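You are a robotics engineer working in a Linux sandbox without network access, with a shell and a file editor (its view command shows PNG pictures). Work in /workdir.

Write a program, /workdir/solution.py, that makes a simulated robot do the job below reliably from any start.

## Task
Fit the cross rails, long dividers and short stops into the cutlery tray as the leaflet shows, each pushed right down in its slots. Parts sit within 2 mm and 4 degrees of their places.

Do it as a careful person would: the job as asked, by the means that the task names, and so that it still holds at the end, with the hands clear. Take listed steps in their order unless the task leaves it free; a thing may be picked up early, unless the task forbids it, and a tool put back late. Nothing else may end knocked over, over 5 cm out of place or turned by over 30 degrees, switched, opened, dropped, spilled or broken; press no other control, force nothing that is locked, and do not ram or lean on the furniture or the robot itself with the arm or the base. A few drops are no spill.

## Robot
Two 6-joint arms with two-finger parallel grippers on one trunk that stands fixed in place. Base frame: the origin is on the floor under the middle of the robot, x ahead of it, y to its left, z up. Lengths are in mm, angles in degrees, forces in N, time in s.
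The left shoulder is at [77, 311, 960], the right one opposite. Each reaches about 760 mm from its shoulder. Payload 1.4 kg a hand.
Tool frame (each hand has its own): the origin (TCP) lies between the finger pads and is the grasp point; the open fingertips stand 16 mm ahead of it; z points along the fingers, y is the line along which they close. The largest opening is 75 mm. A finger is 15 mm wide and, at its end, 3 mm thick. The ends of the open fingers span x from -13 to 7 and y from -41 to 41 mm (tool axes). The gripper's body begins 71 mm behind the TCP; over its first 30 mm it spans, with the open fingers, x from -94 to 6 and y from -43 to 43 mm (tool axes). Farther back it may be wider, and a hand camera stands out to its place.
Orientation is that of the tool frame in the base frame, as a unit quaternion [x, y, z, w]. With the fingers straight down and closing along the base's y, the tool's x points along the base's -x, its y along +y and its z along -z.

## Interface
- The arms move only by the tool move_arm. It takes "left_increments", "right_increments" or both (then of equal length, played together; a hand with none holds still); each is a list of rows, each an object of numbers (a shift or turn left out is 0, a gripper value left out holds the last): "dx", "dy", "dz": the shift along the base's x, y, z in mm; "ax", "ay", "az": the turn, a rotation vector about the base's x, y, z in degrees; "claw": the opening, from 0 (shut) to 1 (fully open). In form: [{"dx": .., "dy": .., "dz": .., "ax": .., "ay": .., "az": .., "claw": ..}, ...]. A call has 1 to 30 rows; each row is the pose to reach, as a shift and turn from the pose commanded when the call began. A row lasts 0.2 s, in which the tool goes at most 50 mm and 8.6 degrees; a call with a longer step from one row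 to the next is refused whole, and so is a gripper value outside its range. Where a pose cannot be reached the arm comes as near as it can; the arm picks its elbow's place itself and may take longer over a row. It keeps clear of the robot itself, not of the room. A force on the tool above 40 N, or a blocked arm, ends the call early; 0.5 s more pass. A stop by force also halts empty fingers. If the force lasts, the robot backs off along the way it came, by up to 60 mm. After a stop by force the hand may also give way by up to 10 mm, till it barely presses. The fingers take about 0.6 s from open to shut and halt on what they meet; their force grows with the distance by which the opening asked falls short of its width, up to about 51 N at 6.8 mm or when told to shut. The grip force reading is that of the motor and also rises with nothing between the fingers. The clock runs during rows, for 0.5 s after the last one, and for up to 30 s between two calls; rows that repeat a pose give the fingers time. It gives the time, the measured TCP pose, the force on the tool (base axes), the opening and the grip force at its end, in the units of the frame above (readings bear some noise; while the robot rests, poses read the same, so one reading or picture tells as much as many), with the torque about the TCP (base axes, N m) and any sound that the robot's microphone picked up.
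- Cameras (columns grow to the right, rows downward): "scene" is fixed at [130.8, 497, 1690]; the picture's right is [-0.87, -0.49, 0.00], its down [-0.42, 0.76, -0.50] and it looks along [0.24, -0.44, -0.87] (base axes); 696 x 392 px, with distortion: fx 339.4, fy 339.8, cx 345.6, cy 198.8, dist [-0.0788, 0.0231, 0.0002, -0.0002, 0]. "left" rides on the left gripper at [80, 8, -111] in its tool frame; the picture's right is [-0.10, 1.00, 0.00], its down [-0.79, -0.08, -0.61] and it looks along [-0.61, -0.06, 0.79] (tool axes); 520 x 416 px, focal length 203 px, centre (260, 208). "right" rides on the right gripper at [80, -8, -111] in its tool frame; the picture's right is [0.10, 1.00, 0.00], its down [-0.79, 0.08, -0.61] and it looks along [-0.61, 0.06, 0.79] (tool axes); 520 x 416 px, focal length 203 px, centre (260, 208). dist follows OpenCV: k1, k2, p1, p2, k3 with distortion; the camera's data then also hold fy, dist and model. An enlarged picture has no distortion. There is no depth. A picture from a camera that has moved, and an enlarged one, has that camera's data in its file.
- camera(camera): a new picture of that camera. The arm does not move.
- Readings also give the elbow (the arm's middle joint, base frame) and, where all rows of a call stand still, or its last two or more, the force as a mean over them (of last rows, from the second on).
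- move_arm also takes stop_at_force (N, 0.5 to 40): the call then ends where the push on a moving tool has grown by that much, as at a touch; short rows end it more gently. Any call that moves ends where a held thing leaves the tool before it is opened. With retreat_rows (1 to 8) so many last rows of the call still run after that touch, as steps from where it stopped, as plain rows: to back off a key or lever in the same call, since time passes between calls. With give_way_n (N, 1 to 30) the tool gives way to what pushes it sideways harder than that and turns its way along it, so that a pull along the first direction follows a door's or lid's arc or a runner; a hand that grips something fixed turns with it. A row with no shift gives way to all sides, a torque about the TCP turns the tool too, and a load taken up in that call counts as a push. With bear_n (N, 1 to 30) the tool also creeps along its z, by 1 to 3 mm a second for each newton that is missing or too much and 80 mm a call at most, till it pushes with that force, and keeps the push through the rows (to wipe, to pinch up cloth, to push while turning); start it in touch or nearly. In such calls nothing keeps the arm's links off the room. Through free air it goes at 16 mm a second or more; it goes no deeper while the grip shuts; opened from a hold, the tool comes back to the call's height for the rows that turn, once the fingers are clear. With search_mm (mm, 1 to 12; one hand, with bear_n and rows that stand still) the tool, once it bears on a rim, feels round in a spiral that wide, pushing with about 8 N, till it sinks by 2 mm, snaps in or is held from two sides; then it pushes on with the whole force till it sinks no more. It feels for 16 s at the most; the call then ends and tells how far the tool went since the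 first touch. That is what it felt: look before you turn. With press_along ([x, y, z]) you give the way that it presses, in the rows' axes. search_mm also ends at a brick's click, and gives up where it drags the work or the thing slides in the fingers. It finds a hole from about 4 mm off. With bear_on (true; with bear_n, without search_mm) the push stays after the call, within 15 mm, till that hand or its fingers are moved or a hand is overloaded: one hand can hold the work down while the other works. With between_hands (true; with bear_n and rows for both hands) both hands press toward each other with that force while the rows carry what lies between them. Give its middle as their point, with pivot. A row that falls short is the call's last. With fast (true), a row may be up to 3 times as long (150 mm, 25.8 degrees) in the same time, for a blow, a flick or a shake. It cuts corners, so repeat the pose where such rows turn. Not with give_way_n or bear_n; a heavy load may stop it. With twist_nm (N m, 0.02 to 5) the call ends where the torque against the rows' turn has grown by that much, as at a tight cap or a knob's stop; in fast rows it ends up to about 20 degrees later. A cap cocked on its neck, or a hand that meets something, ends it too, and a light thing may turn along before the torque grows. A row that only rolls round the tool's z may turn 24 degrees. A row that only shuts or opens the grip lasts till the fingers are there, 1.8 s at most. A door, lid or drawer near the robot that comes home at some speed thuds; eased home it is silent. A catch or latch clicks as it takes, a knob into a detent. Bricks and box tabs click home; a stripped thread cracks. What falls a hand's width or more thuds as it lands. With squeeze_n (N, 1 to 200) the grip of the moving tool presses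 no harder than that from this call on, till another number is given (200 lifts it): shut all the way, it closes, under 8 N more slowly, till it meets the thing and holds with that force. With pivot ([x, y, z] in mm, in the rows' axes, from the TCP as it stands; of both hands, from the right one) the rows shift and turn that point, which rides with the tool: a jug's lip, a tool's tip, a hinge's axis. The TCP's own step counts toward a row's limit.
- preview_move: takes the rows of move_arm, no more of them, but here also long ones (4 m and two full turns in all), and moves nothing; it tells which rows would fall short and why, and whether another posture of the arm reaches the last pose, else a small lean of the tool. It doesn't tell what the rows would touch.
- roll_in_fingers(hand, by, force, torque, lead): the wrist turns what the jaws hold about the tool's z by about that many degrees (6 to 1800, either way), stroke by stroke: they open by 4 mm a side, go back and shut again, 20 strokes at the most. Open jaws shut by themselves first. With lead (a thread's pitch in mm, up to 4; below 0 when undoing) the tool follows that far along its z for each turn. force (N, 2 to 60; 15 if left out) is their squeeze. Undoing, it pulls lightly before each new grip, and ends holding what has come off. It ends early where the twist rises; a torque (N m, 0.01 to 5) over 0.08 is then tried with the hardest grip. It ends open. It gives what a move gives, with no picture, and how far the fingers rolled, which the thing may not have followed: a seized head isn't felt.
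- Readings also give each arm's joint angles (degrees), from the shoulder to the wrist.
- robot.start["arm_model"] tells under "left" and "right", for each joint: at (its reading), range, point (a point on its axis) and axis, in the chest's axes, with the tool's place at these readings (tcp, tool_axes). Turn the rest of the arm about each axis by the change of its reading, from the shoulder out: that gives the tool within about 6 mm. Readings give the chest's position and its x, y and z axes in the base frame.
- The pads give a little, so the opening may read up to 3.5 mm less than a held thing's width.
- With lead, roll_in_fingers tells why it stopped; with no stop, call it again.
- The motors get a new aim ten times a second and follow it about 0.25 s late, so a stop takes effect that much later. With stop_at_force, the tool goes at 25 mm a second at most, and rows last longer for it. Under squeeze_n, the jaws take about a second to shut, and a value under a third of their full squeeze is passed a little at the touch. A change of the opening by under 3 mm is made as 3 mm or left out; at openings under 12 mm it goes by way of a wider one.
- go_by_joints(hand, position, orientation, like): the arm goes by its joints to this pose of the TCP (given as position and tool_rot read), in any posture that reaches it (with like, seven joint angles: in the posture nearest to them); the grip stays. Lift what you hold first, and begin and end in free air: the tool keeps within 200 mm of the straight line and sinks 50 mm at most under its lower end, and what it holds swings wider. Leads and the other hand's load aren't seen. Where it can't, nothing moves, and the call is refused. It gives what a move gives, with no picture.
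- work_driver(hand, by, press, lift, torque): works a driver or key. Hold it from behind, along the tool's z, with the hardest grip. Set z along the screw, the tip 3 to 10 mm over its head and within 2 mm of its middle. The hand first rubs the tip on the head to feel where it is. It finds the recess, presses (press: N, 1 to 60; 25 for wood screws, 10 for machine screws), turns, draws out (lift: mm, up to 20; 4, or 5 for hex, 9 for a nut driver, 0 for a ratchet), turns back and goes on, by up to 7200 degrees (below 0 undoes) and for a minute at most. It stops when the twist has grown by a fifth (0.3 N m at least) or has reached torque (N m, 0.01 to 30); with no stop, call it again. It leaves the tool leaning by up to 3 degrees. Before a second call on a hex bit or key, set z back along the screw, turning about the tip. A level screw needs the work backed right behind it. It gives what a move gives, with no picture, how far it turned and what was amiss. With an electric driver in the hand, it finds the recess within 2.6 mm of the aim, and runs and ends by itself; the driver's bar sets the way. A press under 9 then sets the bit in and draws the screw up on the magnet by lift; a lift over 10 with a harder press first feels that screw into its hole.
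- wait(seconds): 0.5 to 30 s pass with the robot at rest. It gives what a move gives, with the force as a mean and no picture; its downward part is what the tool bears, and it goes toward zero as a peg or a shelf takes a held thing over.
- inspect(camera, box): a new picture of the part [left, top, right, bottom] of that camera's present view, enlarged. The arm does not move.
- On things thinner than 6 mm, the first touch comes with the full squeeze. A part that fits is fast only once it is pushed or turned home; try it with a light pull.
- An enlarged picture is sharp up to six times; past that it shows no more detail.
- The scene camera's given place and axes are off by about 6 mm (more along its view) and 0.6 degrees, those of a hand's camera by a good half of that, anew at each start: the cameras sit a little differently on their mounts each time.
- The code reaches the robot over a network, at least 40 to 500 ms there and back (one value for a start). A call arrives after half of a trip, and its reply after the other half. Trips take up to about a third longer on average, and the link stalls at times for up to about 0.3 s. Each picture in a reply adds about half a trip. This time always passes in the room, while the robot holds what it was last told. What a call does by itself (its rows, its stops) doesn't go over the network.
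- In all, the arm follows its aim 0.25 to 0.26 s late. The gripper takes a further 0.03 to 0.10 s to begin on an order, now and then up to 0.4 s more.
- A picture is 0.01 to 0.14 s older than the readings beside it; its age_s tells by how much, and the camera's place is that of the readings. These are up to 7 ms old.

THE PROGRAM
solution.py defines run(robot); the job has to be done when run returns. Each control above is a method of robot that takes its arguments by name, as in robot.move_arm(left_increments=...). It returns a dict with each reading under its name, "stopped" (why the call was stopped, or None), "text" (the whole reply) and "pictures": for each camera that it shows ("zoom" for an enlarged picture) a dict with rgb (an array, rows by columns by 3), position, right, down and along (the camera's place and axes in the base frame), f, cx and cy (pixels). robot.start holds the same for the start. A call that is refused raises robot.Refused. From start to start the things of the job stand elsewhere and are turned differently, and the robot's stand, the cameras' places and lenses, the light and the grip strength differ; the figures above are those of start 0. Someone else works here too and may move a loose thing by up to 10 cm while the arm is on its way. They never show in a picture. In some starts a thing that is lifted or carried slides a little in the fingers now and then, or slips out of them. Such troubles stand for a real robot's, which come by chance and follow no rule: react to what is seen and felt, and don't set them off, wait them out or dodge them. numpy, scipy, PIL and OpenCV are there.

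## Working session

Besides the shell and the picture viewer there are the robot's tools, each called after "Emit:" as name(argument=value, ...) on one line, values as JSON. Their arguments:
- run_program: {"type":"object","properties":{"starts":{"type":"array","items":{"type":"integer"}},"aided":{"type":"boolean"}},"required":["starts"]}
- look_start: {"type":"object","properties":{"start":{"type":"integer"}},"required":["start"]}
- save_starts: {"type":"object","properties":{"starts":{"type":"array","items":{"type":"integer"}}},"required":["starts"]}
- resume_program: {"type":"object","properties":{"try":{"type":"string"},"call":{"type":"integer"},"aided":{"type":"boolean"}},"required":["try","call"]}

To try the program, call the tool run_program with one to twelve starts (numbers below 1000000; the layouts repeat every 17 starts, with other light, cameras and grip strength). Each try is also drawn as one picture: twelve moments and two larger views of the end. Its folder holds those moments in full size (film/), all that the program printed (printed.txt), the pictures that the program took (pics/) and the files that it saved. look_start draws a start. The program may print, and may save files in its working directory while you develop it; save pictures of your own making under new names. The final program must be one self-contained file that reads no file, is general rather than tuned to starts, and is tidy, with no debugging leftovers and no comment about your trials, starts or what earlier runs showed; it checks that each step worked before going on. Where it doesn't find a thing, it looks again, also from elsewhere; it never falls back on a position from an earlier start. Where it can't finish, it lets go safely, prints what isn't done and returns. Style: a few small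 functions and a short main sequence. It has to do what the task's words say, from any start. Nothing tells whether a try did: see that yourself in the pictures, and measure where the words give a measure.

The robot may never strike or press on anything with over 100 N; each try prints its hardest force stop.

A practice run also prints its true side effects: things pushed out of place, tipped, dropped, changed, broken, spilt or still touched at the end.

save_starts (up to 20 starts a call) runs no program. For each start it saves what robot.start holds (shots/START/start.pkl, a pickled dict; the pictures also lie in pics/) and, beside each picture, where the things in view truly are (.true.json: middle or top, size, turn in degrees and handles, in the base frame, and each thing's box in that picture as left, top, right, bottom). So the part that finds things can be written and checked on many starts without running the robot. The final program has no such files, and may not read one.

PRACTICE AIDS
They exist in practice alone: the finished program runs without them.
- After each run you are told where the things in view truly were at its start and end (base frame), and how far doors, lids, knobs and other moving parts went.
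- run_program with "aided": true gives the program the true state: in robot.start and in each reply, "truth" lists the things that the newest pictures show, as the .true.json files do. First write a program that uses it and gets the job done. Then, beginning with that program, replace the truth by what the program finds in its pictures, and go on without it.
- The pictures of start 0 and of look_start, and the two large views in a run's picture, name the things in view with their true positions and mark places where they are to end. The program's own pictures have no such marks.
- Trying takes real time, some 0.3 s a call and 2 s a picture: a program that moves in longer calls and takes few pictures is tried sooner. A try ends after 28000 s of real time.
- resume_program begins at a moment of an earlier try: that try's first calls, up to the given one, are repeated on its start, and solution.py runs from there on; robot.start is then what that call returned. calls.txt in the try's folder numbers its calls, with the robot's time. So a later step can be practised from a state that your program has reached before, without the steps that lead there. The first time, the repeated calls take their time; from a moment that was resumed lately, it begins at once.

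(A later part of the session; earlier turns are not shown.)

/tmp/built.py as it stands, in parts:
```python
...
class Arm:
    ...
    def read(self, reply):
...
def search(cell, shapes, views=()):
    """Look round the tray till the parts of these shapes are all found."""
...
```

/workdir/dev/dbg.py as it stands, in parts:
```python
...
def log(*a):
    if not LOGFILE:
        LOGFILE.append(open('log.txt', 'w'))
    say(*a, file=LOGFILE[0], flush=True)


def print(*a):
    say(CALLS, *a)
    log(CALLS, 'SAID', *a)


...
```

```bash
cd /workdir/runs; cat > /workdir/dev/rec.py <<'E'
import sys,re
# compact view of the recovery steps of a run
for d in sys.argv[1:]:
    print('==',d); on=False; last=''
    for l in open(d+'/log.txt').read().split('\n'):
        l=re.sub(r' +',' ',l).replace('[ ','[').replace(' ]',']')
        if 'INJECTED' in l or 'SAID' in l: on=True
        if not on or re.search('_eye|_part|strays|post|state|work|seek|peak',l): continue
        if '_stray' in l:
            k=l.split('share')[-1]
            if k==last: continue
            last=k
        print(l[:175].replace('name=','').replace('Trying again: ',''))
E
python3 ../dev/rec.py 022_start9 022_start5 022_start8
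```

```text
== 022_start9
INJECTED drop at [3. -95. 78. -1. 1. 34.]
[88] SAID a cross rail slipped out of the fingers.
[101] d122_stray.jpg share=0.95 at=[-25.3 -112.4 5.1 90.4 -0.9 -0.6] err=[-0.5 -0.4 0. 90.4 90.]
[101] drag shift=[-0. -30. 0.] spot=[310.9 -293.2 750.1] cost=0.0 arm=right
[124] d159_stray.jpg share=0.87 at=[-25.3 -116.2 4.9 90.1 -0.5 -0.5] err=[0.6 -0.1 -0.1 90.1 90.]
[124] drag shift=[-0. -30. 0.] spot=[310.9 -296.8 749.8] cost=0.0 arm=right
[144] d196_stray.jpg share=0.83 at=[-25.4 -117.2 6.6 94.3 -0.4 -0.1] err=[0.6 0.8 0.7 94.3 90.]
[144] drag shift=[-0. -30. 0.] spot=[310.9 -297.7 750.8] cost=0.0 arm=right
[164] d233_stray.jpg share=0.83 at=[-25.5 -117.6 6.5 94.9 -0. -0.] err=[0.5 0.5 0.6 94.9 90.]
[164] drag shift=[-0. -30. 0.] spot=[310.8 -298. 750.6] cost=0.0 arm=right
[184] d270_stray.jpg share=0.84 at=[-25.4 -117.7 6.8 94.9 0.1 -0.1] err=[0.6 0.3 0.9 94.9 90.]
[184] ===== cross rail arm=left cost=123.54 seat=[-10. 0.] width=10.0 lean=25.0 giver=22.0
[192] SAID the hand does not get to a cross rail.
[210] d309_stray.jpg share=0.83 at=[-25.5 -117.8 6.7 94.7 0. -0.] err=[0.5 0.2 0.8 94.7 90.]
[210] ===== cross rail arm=left cost=131.21 seat=[-10. 0.] width=10.0 lean=25.0 giver=22.0
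[218] SAID the hand does not get to a cross rail.
[236] d348_stray.jpg share=0.85 at=[-25.7 -118.1 6.4 94.7 -0. -0.1] err=[0.3 0.9 0.5 94.7 90.]
[236] ===== cross rail arm=left cost=120.13 seat=[-10. 0.] width=10.0 lean=25.0 giver=22.0
[244] SAID the hand does not get to a cross rail.
[262] d387_stray.jpg share=0.83 at=[-25.7 -118. 6.1 94.1 0.1 -0.1] err=[0.3 1. 0.3 94.1 90.]
[262] ===== cross rail arm=left cost=141.97 seat=[-10. 0.] width=10.0 lean=25.0 giver=22.0
[270] SAID the hand does not get to a cross rail.
[288] d426_stray.jpg share=0.82 at=[-25.7 -118.1 5.9 93.6 0.2 -0.2] err=[-0.7 1. 0.2 93.6 90.]
[288] SAID Stopped: too many tries at a cross rail.
[290] SAID Not fitted: 1 cross rail, 3 long divider, 4 short stop

== 022_start5
INJECTED drop at [-1. -77. 81. 0. 0. -0.]
[129] SAID a long divider slipped out of the fingers.
[143] d183_stray.jpg share=0.86 at=[-10. -156.3 22.9 -115.2 0. 0.] err=[-0. -0.7 -0.7 115.2 115.]
[143] drag shift=[-0. -30. 0.] spot=[467.7 -107.5 755.6] cost=0.0 arm=right
[166] d250_stray.jpg share=0.82 at=[-9.8 -156.8 23. -115.5 0.2 -0.] err=[0.3 -0.3 -0.8 115.5 116.]
[166] drag shift=[-0. -30. 0.] spot=[468.1 -108.2 755.5] cost=0.0 arm=right
[187] d317_stray.jpg share=0.83 at=[-8.8 -157.5 23.7 -116.5 0.2 -0.] err=[0.3 -0.1 -0.4 116.5 117.]
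[187] drag shift=[-0. -30. 0.] spot=[469.1 -109. 755.9] cost=0.0 arm=right
[209] d384_stray.jpg share=0.85 at=[-8.6 -157.4 23.7 -116.4 0.2 0.] err=[-0.5 -0. -0.4 116.4 117.]
[209] drag shift=[-0. -30. 0.] spot=[469.3 -109. 755.9] cost=0.0 arm=right
[229] d451_stray.jpg share=0.83 at=[-8.3 -158.2 24.5 -117.5 0.2 0.] err=[-0.2 -0.1 -1.1 117.5 118.]
[229] drag shift=[-0. -30. 0.] spot=[469.6 -110. 756.3] cost=0.0 arm=right
[249] d518_stray.jpg share=0.83 at=[-8.1 -158.6 25. -118.2 0.2 0.] err=[-0.1 0.4 -0.8 118.2 119.]
[249] drag shift=[-0. -30. 0.] spot=[469.7 -110.5 756.5] cost=0.0 arm=right
[269] d585_stray.jpg share=0.83 at=[-7.6 -157.3 23.4 -116.1 0.2 -0.1] err=[-0.6 0.1 -0.6 116.1 116.]
[269] drag shift=[-0. -30. 0.] spot=[470.2 -108.8 755.8] cost=0.0 arm=right
[289] d652_stray.jpg share=0.82 at=[-7.6 -157.3 23.4 -116. 0.2 0.] err=[-0.6 0.2 -0.6 116. 116.]
[289] drag shift=[-0. -30. 0.] spot=[470.2 -108.7 755.7] cost=0.0 arm=right
[309] d719_stray.jpg share=0.84 at=[-7.5 -157.5 23.8 -116.5 0.2 -0.] err=[-0.5 -0.1 -0.4 116.5 117.]
[309] drag shift=[-0. -30. 0.] spot=[470.3 -109.1 755.9] cost=0.0 arm=right
[329] d786_stray.jpg share=0.82 at=[-7.4 -157.5 23.8 -116.5 0.2 -0.] err=[-0.3 -0.1 -0.4 116.5 117.]
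[329] drag shift=[-0. -30. 0.] spot=[470.5 -109. 755.9] cost=0.0 arm=right
[350] d853_stray.jpg share=0.83 at=[-7.1 -157.8 24. -116.8 0.2 -0.] err=[-0. 0.6 -1.2 116.8 117.]
[350] SAID Stopped: too many tries at a long divider.
[352] SAID Not fitted: 3 long divider, 4 short stop

== 022_start8
INJECTED drop at [-13. -178. 73. -0. 1. 10.]
[38] SAID a cross rail slipped out of the fingers.
[51] d079_stray.jpg share=0.79 at=[-5.5 -192.4 17. -89.8 4.1 -3.8] err=[-0.6 -0.4 -1. 89.9 90.]
[51] ===== cross rail arm=left cost=16.81 seat=[-90. 0.] width=10.0 lean=0.0 giver=22.0
[59] shut miss=[1.3 -0.3 0.5 0.2 0.1 0.3] w=20.7
[73] shut miss=[-0.2 -0.6 -0.4 0.2 -0.2 0.] w=9.0
[108] ===== cross rail arm=right cost=2.23 seat=[-10. 0.] width=10.0 lean=15.0 giver=0
[117] shut miss=[-0.5 1. -1. -0.2 0.3 -0.1] w=9.2
[153] ===== long divider arm=right cost=3.75 seat=[0. 51.5] width=6.0 lean=30.0 giver=0
[163] shut miss=[-0.5 1.2 -0.3 -0.2 -0.2 -0.1] w=5.3
INJECTED drop at [1. 51. 82. 1. -1. -0.]
[167] SAID a long divider slipped out of the fingers.
[182] d225_stray.jpg share=0.93 at=[-11. 45.4 32.1 -0.1 10.6 0.1] err=[-0.4 0.4 -0.3 10.6 10.]
[182] ===== long divider arm=left cost=9.61 seat=[0. 51.5] width=6.0 lean=5.0 giver=0
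[192] shut miss=[0.1 0.5 -1.4 -0.1 -0. -0.1] w=5.3
[218] ===== long divider arm=right cost=1.93 seat=[0. 0.] width=6.0 lean=15.0 giver=0
[229] shut miss=[0.3 0.7 -0.2 -0. -0. -0.1] w=5.3
INJECTED drop at [-2. -4. 50. -1. 1. 0.]
[243] SAID a long divider slipped out of the fingers.
[258] d329_stray.jpg share=0.94 at=[-0.6 0.2 6.2 -0. 0.1 -0.] err=[-0.5 0.2 0.2 0.1 0.]
[258] ===== long divider arm=right cost=0.62 seat=[0. -51.5] width=6.0 lean=5.0 giver=0
[268] shut miss=[-0.6 0.7 -0.6 -0. -0.2 -0.1] w=5.3
INJECTED drop at [1. -320. 76. -0. 1. 0.]
[271] SAID a long divider slipped out of the fingers.
[285] d399_stray.jpg share=0.07 at=[53.7 -379.2 47.1 -0.8 174. 38.2] err=[64.4 -53.8 -5.6 155.2 0.]
[295] d465_stray.jpg share=0.06 at=[-33.5 -352.7 3.1 2. -41.1 -158.7] err=[-25.9 -25.9 -5. 28.8 0.]
[304] d531_stray.jpg share=0.24 at=[-60.2 -593.6 62.4 -144.8 -5.5 0.1] err=[-50.8 -264.3 11.9 144.9 0.]
[308] found long divider share=0.91 views=1 at=[416.5 -277.6 740.7 0.1 -0. -0.7] err=[-4.3 -2.2 -4.3 0.1 -0. 0.1]
[308] found long divider share=0.84 views=1 at=[417.1 -277.5 742. -0.1 -0.4 179.4] err=[-3.6 -2.1 -3. 0.1 0.4 -179.8]
[308] ===== long divider arm=right cost=0.62 seat=[0. -51.5] width=6.0 lean=5.0 giver=0
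[315] shut miss=[-0.1 0.1 -0.9 0. 0.1 -0.] w=5.3
INJECTED drop at [2. -53. 82. 1. -0. 0.]
[319] SAID a long divider slipped out of the fingers.
[332] d604_stray.jpg share=0.83 at=[-7. -93.2 34.7 -89.8 6.6 9.8] err=[0.1 -0.2 -0.2 89.8 90.]
[332] drag shift=[26. 15. 0.] spot=[447.6 -27.8 772.1] cost=0.0 arm=left
[353] d671_stray.jpg share=0.87 at=[-7.5 -95.1 34.9 -89.9 7.1 9.3] err=[-0.1 -0.1 -0.1 90. 90.]
[353] drag shift=[26. 15. 0.] spot=[447.4 -30.1 772.2] cost=0.0 arm=left
[378] d738_stray.jpg share=0.83 at=[-7.8 -96.3 34.8 -89.7 7.5 9.] err=[-0.3 -0.3 -0.2 89.9 90.]
[378] drag shift=[-15. 26. 0.] spot=[447.2 -31.6 772.] cost=0.0 arm=left
[400] d805_stray.jpg share=0.86 at=[-7.9 -98.3 34.7 -89.5 8. 8.5] err=[-0. -0.3 -0.1 89.7 90.]
[400] drag shift=[-15. 26. 0.] spot=[447.5 -33.9 772.1] cost=0.0 arm=left
[425] d872_stray.jpg share=0.82 at=[-7.7 -100. 34.6 -89.4 8.3 8.2] err=[0.4 -0. -0.2 89.7 90.]
[425] ===== long divider arm=left cost=94.4 seat=[0. -51.5] width=6.0 lean=15.0 giver=50.0
[433] SAID the hand does not get to a long divider.
[451] d941_stray.jpg share=0.81 at=[-7.6 -100. 34.6 -89.5 8.3 8.2] err=[-0.6 -0. -0.3 89.7 90.]
[451] ===== long divider arm=left cost=94.77 seat=[0. -51.5] width=6.0 lean=15.0 giver=50.0
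[459] SAID the hand does not get to a long divider.
[477] d1010_stray.jpg share=0.81 at=[-7.5 -100. 34.5 -89.4 8.3 8.2] err=[-0.5 -0. -0.3 89.7 90.]
[477] SAID Stopped: too many tries at a long divider.
[479] SAID Not fitted: 1 long divider, 4 short stop
```

```bash
cd /workdir/dev; ls -la . src; wc -l src/*; cat build.py
```

```text
.:
total 116
drwxr-xr-x 3 agent agent  4096 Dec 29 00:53 .
drwxr-xr-x 7 agent agent  4096 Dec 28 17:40 ..
-rw-r--r-- 1 agent agent  2076 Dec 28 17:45 base.py
-rw-r--r-- 1 agent agent   605 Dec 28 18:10 build.py
-rw-r--r-- 1 agent agent   850 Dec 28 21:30 data.py
-rw-r--r-- 1 agent agent  5563 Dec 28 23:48 dbg.py
-rw-r--r-- 1 agent agent  1125 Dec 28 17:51 draw.py
-rw-r--r-- 1 agent agent   172 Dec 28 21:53 ed.py
-rw-r--r-- 1 agent agent  3386 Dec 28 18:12 exp1.py
-rw-r--r-- 1 agent agent  1403 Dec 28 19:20 exp2.py
-rw-r--r-- 1 agent agent  2841 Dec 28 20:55 exp3.py
-rw-r--r-- 1 agent agent  1230 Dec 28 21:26 exp5.py
-rw-r--r-- 1 agent agent   186 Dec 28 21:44 exp6.py
-rw-r--r-- 1 agent agent  1542 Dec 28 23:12 exp7.py
-rw-r--r-- 1 agent agent   372 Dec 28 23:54 exp8.py
-rw-r--r-- 1 agent agent    19 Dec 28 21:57 full.py
-rw-r--r-- 1 agent agent  1215 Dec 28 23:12 inject.py
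-rw-r--r-- 1 agent agent  2897 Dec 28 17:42 kin.py
-rw-r--r-- 1 agent agent   643 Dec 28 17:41 mont.py
-rw-r--r-- 1 agent agent   955 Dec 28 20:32 plans.py
-rw-r--r-- 1 agent agent   564 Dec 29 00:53 rec.py
-rw-r--r-- 1 agent agent  3910 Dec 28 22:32 sim.py
drwxr-xr-x 2 agent agent  4096 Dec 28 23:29 src
-rw-r--r-- 1 agent agent   862 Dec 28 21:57 st.py
-rw-r--r-- 1 agent agent  1183 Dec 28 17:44 util.py
-rw-r--r-- 1 agent agent 11996 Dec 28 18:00 vis.py

src:
total 104
drwxr-xr-x 2 agent agent  4096 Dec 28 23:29 .
drwxr-xr-x 3 agent agent  4096 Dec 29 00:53 ..
-rw-r--r-- 1 agent agent  5821 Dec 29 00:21 a_geometry.py
-rw-r--r-- 1 agent agent  9651 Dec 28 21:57 b_vision.py
-rw-r--r-- 1 agent agent  5036 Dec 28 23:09 b_wsearch.py
-rw-r--r-- 1 agent agent  3494 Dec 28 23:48 b_xstray.py
-rw-r--r-- 1 agent agent 11979 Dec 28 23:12 c_arm.py
-rw-r--r-- 1 agent agent  8311 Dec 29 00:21 d_cell.py
-rw-r--r-- 1 agent agent  7052 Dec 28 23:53 d_survey.py
-rw-r--r-- 1 agent agent  8574 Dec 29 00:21 e_plan.py
-rw-r--r-- 1 agent agent 14276 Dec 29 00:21 f_skills.py
-rw-r--r-- 1 agent agent  2303 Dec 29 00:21 g_main.py
  147 src/a_geometry.py
  168 src/b_vision.py
   98 src/b_wsearch.py
   50 src/b_xstray.py
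  232 src/c_arm.py
  175 src/d_cell.py
  144 src/d_survey.py
  157 src/e_plan.py
  293 src/f_skills.py
   68 src/g_main.py
 1532 total
import sys,glob,os
d=os.path.dirname(os.path.abspath(__file__))
def source(extra=()):
    parts=[open(f).read().strip() for f in sorted(glob.glob(d+'/src/*.py'))]+[open(d+'/'+e).read().strip() for e in extra]
    return '\n\n\n'.join(parts)+'\n'
def module(extra=()):
    import types
    open('/tmp/built.py','w').write(source(extra))
    m=types.ModuleType('built'); exec(compile(source(extra),'/tmp/built.py','exec'),m.__dict__); return m
if __name__=='__main__':
    s=source(sys.argv[1:]); compile(s,'solution.py','exec')
    open(d+'/../solution.py','w').write(s); print(len(s.split('\n')),'lines')
```

```bash
cd /workdir/dev/src; cat a_geometry.py b_vision.py
```

```text
"""Fits the cross rails, long dividers and short stops into the cutlery tray."""
from collections import namedtuple
from contextlib import suppress
from itertools import product
from operator import attrgetter

import cv2
import numpy as np
from scipy.ndimage import maximum_filter
from scipy.optimize import least_squares, linear_sum_assignment
from scipy.spatial import cKDTree
from scipy.spatial.transform import Rotation

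TABLE_Z, FOOT_Z = 740, 744
TABLE_COLOUR = (120, 123, 127)
WOOD = ((225, 190, 120), (130, 98, 54))
FELT = (160, 172, 168)
RED = ((200, 110, 70), (105, 48, 28))
BROWN = ((118, 76, 60), (62, 37, 27))
RAIL_X, STOP_X, DIVIDER_Y = (-90, -10), (50, 95), (51.5, 0, -51.5)


def pose(position=(0, 0, 0), turn=(0, 0, 0)):
    matrix = np.eye(4)
    matrix[:3, :3] = Rotation.from_rotvec(turn, degrees=True).as_matrix()
    matrix[:3, 3] = position
    return matrix


def twist(matrix):
    return np.r_[matrix[:3, 3], Rotation.from_matrix(matrix[:3, :3]).as_rotvec(degrees=True)]


def apply(matrix, points):
    return np.asarray(points, float) @ matrix[:3, :3].T + matrix[:3, 3]


def yaw(place):
    return np.degrees(np.arctan2(place[1, 0], place[0, 0]))


def on_table(place):
    return pose((*place[:2, 3], TABLE_Z), (0, 0, yaw(place)))


def raised(place, height):
    return pose((0, 0, height)) @ place


def corners(xs, ys, zs):
    return np.stack(np.meshgrid(xs, ys, zs), -1).reshape(-1, 3).astype(float)


def unit(vectors):
    return vectors / (np.linalg.norm(vectors, axis=-1, keepdims=True) + 1e-12)


inv = np.linalg.inv
HALF_TURN = pose(turn=(0, 0, 180))
WAYS_ROUND = (np.eye(4), HALF_TURN)


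class Trouble(Exception):
    """A step did not work."""


class Shape:
    """A block with cuts, as boxes and as points along its edges. The origin is the middle of its foot."""

    def __init__(self, name, size, cuts, colours, spacing):
        self.name, self.size, self.colours = name, np.array(size, float), colours
        x, y, z = self.size
        block = np.array([(-x / 2, x / 2), (-y / 2, y / 2), (0, z)])
        cuts = np.sort(np.array(cuts, float), axis=2).clip(block[:, :1], block[:, 1:])
        grid = [np.unique(np.r_[block[a], cuts[:, a].ravel()]) for a in range(3)]
        middles = np.stack(np.meshgrid(*[(g[1:] + g[:-1]) / 2 for g in grid], indexing='ij'), -1)[..., None, :]
        solid = ~((middles > cuts[:, :, 0]) & (middles < cuts[:, :, 1])).all(-1).any(-1)
        self.boxes = self.merge_cells(grid, solid.copy())
        self.points, self.tangents = self.sample_edges(grid, np.pad(solid, 1).astype(int), spacing)

    @staticmethod
    def merge_cells(grid, solid):
        boxes = []
        while solid.any():
            low = np.argwhere(solid)[0]
            high = low + 1
            for axis in np.eye(3, dtype=int):
                while (high + axis <= solid.shape).all() and solid[tuple(map(slice, low, high + axis))].all():
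                    high = high + axis
            solid[tuple(map(slice, low, high))] = False
            boxes.append([[grid[a][corner[a]] for a in range(3)] for corner in (low, high)])
        return np.array(boxes)

    @staticmethod
    def sample_edges(grid, solid, spacing):
        points, tangents = [], []
        for axis in range(3):
            b, c = [a for a in range(3) if a != axis]
            cells = np.moveaxis(solid, axis, -1)
            odd = (cells[1:, 1:] + cells[:-1, 1:] + cells[1:, :-1] + cells[:-1, :-1]) % 2
            for i, j in np.argwhere(odd.any(-1)):
                for low, high in grid[axis][np.flatnonzero(np.diff(odd[i, j]))].reshape(-1, 2):
                    for along in np.linspace(low + 1.5, high - 1.5, max(3, int((high - low) / spacing))):
                        point = np.zeros(3)
                        point[[axis, b, c]] = along, grid[b][i], grid[c][j]
                        points.append(point)
                        tangents.append(np.eye(3)[axis])
        return np.array(points), np.array(tangents)


def span(middle, width):
    return middle - width / 2, middle + width / 2


TRAY = Shape('tray', (300, 220, 56),
             [((-140, 140), (-100, 100), (6, 56))]
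             + [(span(x, 10.8), (-104, 104), (6, 56)) for x in RAIL_X]
             + [(span(x, 6.8), (-106, 106), (44, 56)) for x in STOP_X]
             + [((-144, 144), span(y, 6.8), (6, 56)) for y in DIVIDER_Y], WOOD, 6)
RAIL = Shape('cross rail', (207, 10, 22), [(span(x, 6.8), (-5, 5), (11, 22)) for x in DIVIDER_Y], RED, 4)
DIVIDER = Shape('long divider', (287, 6, 50),
                [(span(x, 10.8), (-3, 3), (0, 11)) for x in RAIL_X]
                + [(span(x, 6.8), (-3, 3), (38, 50)) for x in STOP_X], WOOD, 5)
STOP = Shape('short stop', (56, 6, 50), [((s * 22, s * 28), (-3, 3), (0, 38)) for s in (1, -1)], BROWN, 2.5)
SEATS = {RAIL: [pose((x, 0, 6), (0, 0, 90)) for x in RAIL_X],
         DIVIDER: [pose((0, y, 6)) for y in DIVIDER_Y],
         STOP: [pose((x, y, 6), (0, 0, 90)) for x, y in ((95, 77.25), (50, 25.75), (95, -25.75), (50, -77.25))]}


class Thing:
    def __init__(self, shape, place):
        self.shape, self.pose, self.seat, self.strayed, self.drags = shape, place, None, False, 0

    @property
    def points(self):
        return apply(self.pose, self.shape.points)


def clearances(points, things):
    """The distance from each point to the things, up to 25; below 0 inside."""
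    least = np.full(len(points), 25.0)
    for thing in things:
        local = apply(inv(thing.pose), points)
        near = (np.abs(local - (0, 0, thing.shape.size[2] / 2)) < thing.shape.size / 2 + 25).all(1)
        beyond = np.maximum(thing.shape.boxes[:, 0] - local[near, None], local[near, None] - thing.shape.boxes[:, 1])
        least[near] = np.minimum(least[near], (np.linalg.norm(beyond.clip(0), axis=2) + beyond.max(2).clip(None, 0)).min(1))
    return least
class View:
    """A picture with its lens; eye is the pose of the camera (x right, y down, z ahead)."""

    def __init__(self, picture, eye):
        self.rgb, self.eye = picture['rgb'].astype(np.float32), eye
        self.soft = np.log(cv2.GaussianBlur(self.rgb, (0, 0), 1.3) + 15)
        self.focal, self.centre = picture['f'], np.array([picture['cx'], picture['cy']]) - 0.5
        self.size = np.array(self.rgb.shape[1::-1])
        self.free = np.ones(self.rgb.shape[:2], np.uint8)
        self.glare = cv2.erode(self.rgb[..., 1], np.ones((3, 3))) > 240

    def project(self, points):
        local = apply(inv(self.eye), points)
        return local[..., :2] / np.maximum(local[..., 2:], 1) * self.focal + self.centre

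    def index(self, pixels):
        return tuple(np.moveaxis(np.clip(pixels + 0.5, 0, self.size - 1).astype(int), -1, 0)[::-1])

    def inside(self, pixels):
        return ((pixels > 3) & (pixels < self.size - 4)).all(-1) & (self.free[self.index(pixels)] > 0)

    def exposure(self):
        """How much brighter than usual the grey table looks."""
        grey = (self.soft[..., 0] - self.soft[..., 2] < 0.12) & (self.rgb[..., 1] > 70) & (self.free > 0)
        return np.median(np.r_[self.rgb[grey, 1], TABLE_COLOUR[1]]) / TABLE_COLOUR[1]

    def shows(self, thing):
        return self.inside(self.project(thing.points)).mean()

    def hide(self, lumps):
        """Leave out what lies behind these convex lumps of the robot."""
        for lump in lumps:
            lump = lump[apply(inv(self.eye), lump)[:, 2] > 25]
            if len(lump) > 2:
                hull = cv2.convexHull(self.project(lump).astype(np.int32))
                cv2.fillConvexPoly(self.free, hull, 0)
                cv2.polylines(self.free, [hull], True, 0, 5)
        return self


Edges = namedtuple('Edges', 'view points normals steps weights')
# Shadows change the brightness but not the hue, so a step in hue counts three times.
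TINT = 3 * np.eye(3) - 2 / 3


def sample(image, pixels):
    pixels = pixels.astype(np.float32)
    return cv2.remap(image, pixels[..., 0], pixels[..., 1], cv2.INTER_LINEAR, borderMode=cv2.BORDER_REPLICATE)


def cast(origin, targets, things):
    """For rays through the targets: how far they get (1 at the target) and the colour that they meet."""
    reach = np.full(len(targets), np.inf)
    colour = np.tile(np.array(TABLE_COLOUR, float), (len(targets), 1))
    for thing in things:
        back = inv(thing.pose)
        start = apply(back, origin)
        rays = apply(back, targets) - start + 1e-9
        ends = ((thing.shape.boxes - start)[:, :, :, None] / rays.T).astype(np.float32)
        entries, leave = np.minimum(ends[:, 0], ends[:, 1]), np.maximum(ends[:, 0], ends[:, 1]).min(1)
        enter = entries.max(1)
        enter = np.where((enter < leave) & (enter > 0), enter, np.inf)
        first, index = enter.argmin(0), np.arange(len(targets))
        distance = enter[first, index]
        top = np.abs(thing.pose[2, entries[first, :, index].argmax(1)]) > 0.7
        shade = np.where(top[:, None], *thing.shape.colours)
        if thing.shape is TRAY:
            shade[top & (start[2] + np.minimum(distance, 9) * rays[:, 2] < 7)] = FELT
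        nearer = distance < reach
        reach[nearer], colour[nearer] = distance[nearer], shade[nearer]
    return reach, colour


def visible_edges(view, movers, things):
    """Edge points of the movers that the view shows, their normals in the picture and the colour step across.

    Their weights favour the short edges, which alone tell where a long part lies lengthwise."""
    points = np.vstack([m.points for m in movers])
    tangents = np.vstack([m.shape.tangents @ m.pose[:3, :3].T for m in movers])
    origin = view.eye[:3, 3]
    keep = view.inside(view.project(points)) & (np.abs((unit(points - origin) * tangents).sum(1)) < 0.97)
    points, tangents = points[keep], tangents[keep]
    distance = np.linalg.norm(points - origin, axis=1)
    keep = cast(origin, points, things)[0] > 1 - 0.5 / distance
    points, tangents, distance = points[keep], tangents[keep], distance[keep]
    aside = unit(np.cross(tangents, points - origin)) * np.maximum(0.6, 1.2 * distance / view.focal)[:, None]
    step = np.log(cast(origin, points + aside, things)[1] / cast(origin, points - aside, things)[1]) @ TINT
    keep = np.linalg.norm(step, axis=1) > 0.3
    points, tangents, aside, step = points[keep], tangents[keep], aside[keep], step[keep]
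    pixels = view.project(points)
    normals = unit(view.project(points + 0.1 * tangents) - pixels)[:, ::-1] * (1, -1)
    normals *= np.sign(((view.project(points + aside) - pixels) * normals).sum(1, keepdims=True))
    lengthwise = np.abs(tangents @ movers[0].pose[:3, 0]) > 0.7
    weights = (np.where(lengthwise, lengthwise.sum(), (~lengthwise).sum()) + 10) ** -0.5
    return Edges(view, points, normals, unit(step) @ TINT, weights)


def find_edges(view, pixels, normals, steps, reach):
    """How far along each normal the expected colour step lies, and how clear it is (0 to 1)."""
    offsets = np.arange(-reach - 2, reach + 2.01, 0.5)
    line = pixels[:, None] + offsets[:, None] * normals[:, None]
    along = (normals[:, ::-1] * (1, -1))[:, None]
    colours = sum(sample(view.rgb, line + shift * along) for shift in (-1.5, 0, 1.5)) / 3
    rise = colours[:, 4:] + colours[:, 3:-1] - colours[:, 1:-3] - colours[:, :-4]
    level = colours.mean(1, keepdims=True) + 15
    rise = (rise / level * steps[:, None]).sum(-1)
    before, here, after = rise[:, :-2], rise[:, 1:-1], rise[:, 2:]
    offsets = offsets[3:-3]
    clear = np.where((here >= before) & (here > after), np.clip(here / 0.5, 0, 2), 0)
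    best = (np.sqrt(clear) * np.exp(-(offsets / (reach + 1)) ** 2)).argmax(1)
    before, here, after, clear = (a[np.arange(len(best)), best] for a in (before, here, after, clear))
    fraction = np.clip((before - after) / (2 * np.minimum(before - 2 * here + after, -1e-9)), -1, 1)
    return offsets[best] + 0.5 * fraction, np.clip(clear * 1.3 - 0.3, 0, 1)


def fit_edges(edges, frame, start, spread, reaches=(5, 3, 2)):
    """The share of the edges that fit, and the motion that lays them on the pictures'.

    It is sought from start on; start and its likely error, spread, are shifts and turns in the given frame."""
    state, prior = np.array(start, float), np.diag(1 / np.array(spread, float) ** 2)
    nudges = [frame @ pose(*np.split(0.01 * e, 2)) @ inv(frame) for e in np.eye(6)]
    for reach in reaches:
        slopes, gaps, clear, counts = [], [], [], []
        for view, points, normals, steps, weights in edges:
            points = apply(frame @ pose(state[:3], state[3:]) @ inv(frame), points)
            pixels = view.project(points)
            gap, weight = find_edges(view, pixels, normals, steps, reach)
            slopes.append(np.transpose([((view.project(apply(n, points)) - pixels) * normals).sum(1) / 0.01 for n in nudges]))
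            gaps.append(gap)
            clear.append(weight * view.inside(pixels))
            counts.append(weights * np.where(view.glare[view.index(pixels)], 0.1, 1))
        slopes, gaps, clear = np.vstack(slopes), np.concatenate(gaps), np.concatenate(clear)
        change = np.zeros(6)
        for scale in np.geomspace(reach, max(0.5, reach / 5), 6):
            weight = clear / (1 + ((gaps - slopes @ change) / scale) ** 2) ** 2 / (2 * scale) ** 2
            normal = (slopes.T * weight) @ slopes + prior
            change = np.linalg.solve(normal, (slopes.T * weight) @ gaps - prior @ (state - start))
        state += change
    fits = (np.abs(gaps - slopes @ change) < 1.2) & (clear > 0.1)
    return np.average(fits, weights=np.concatenate(counts)), frame @ pose(state[:3], state[3:]) @ inv(frame)


def likely_starts(edges, frame, reach, stride, count=4):
    """The shifts and turns of a lattice in the given frame at which the edges come closest to the pictures'."""
    lattice = np.stack(np.meshgrid(*[np.arange(-round(r / s), round(r / s) + 1) * s for r, s in zip(reach, stride)], indexing='ij'), -1)
    starts = lattice.reshape(-1, 6)
    turns = Rotation.from_rotvec(starts[:, 3:], degrees=True).as_matrix()
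    score = np.zeros(len(starts))
    for view, points, normals, steps, weights in edges:
        chosen = np.searchsorted(weights.cumsum(), np.linspace(0, 0.999, min(160, len(points))) * weights.sum())
        pixels = view.project(apply(frame, apply(inv(frame), points[chosen]) @ turns.transpose(0, 2, 1) + starts[:, None, :3]))
        aside = 1.7 * normals[chosen]
        rise = ((sample(view.soft, pixels + aside) - sample(view.soft, pixels - aside)) * steps[chosen]).sum(-1)
        score += (np.clip(rise, -0.1, 0.35) * view.inside(pixels)).mean(1) * weights.sum()
    peaks = np.flatnonzero(score == maximum_filter(score.reshape(lattice.shape[:-1]), 3).ravel())
    return list(starts[peaks[np.argsort(-score[peaks])[:count]]])


def match(views, movers, things, frame, spread, reach=None, stride=None, loyalty=0.05):
    """The share of the movers' edges that fit the views, and the motion that takes the movers there.

    A place that the search of the lattice finds must fit better by loyalty than the one near the present pose."""
    edges = [edge for edge in (visible_edges(view, movers, things) for view in views) if len(edge.points) > 3]
    if sum(len(edge.points) for edge in edges) < 15:
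        return 0.0, np.eye(4)
    starts = [np.zeros(6)] + (likely_starts(edges, frame, reach, stride) if np.any(reach) else [])
    fits = [fit_edges(edges, frame, start, spread) for start in starts]
    return max(fits, key=lambda fit: fit[0] + loyalty * (fit is fits[0]))
```

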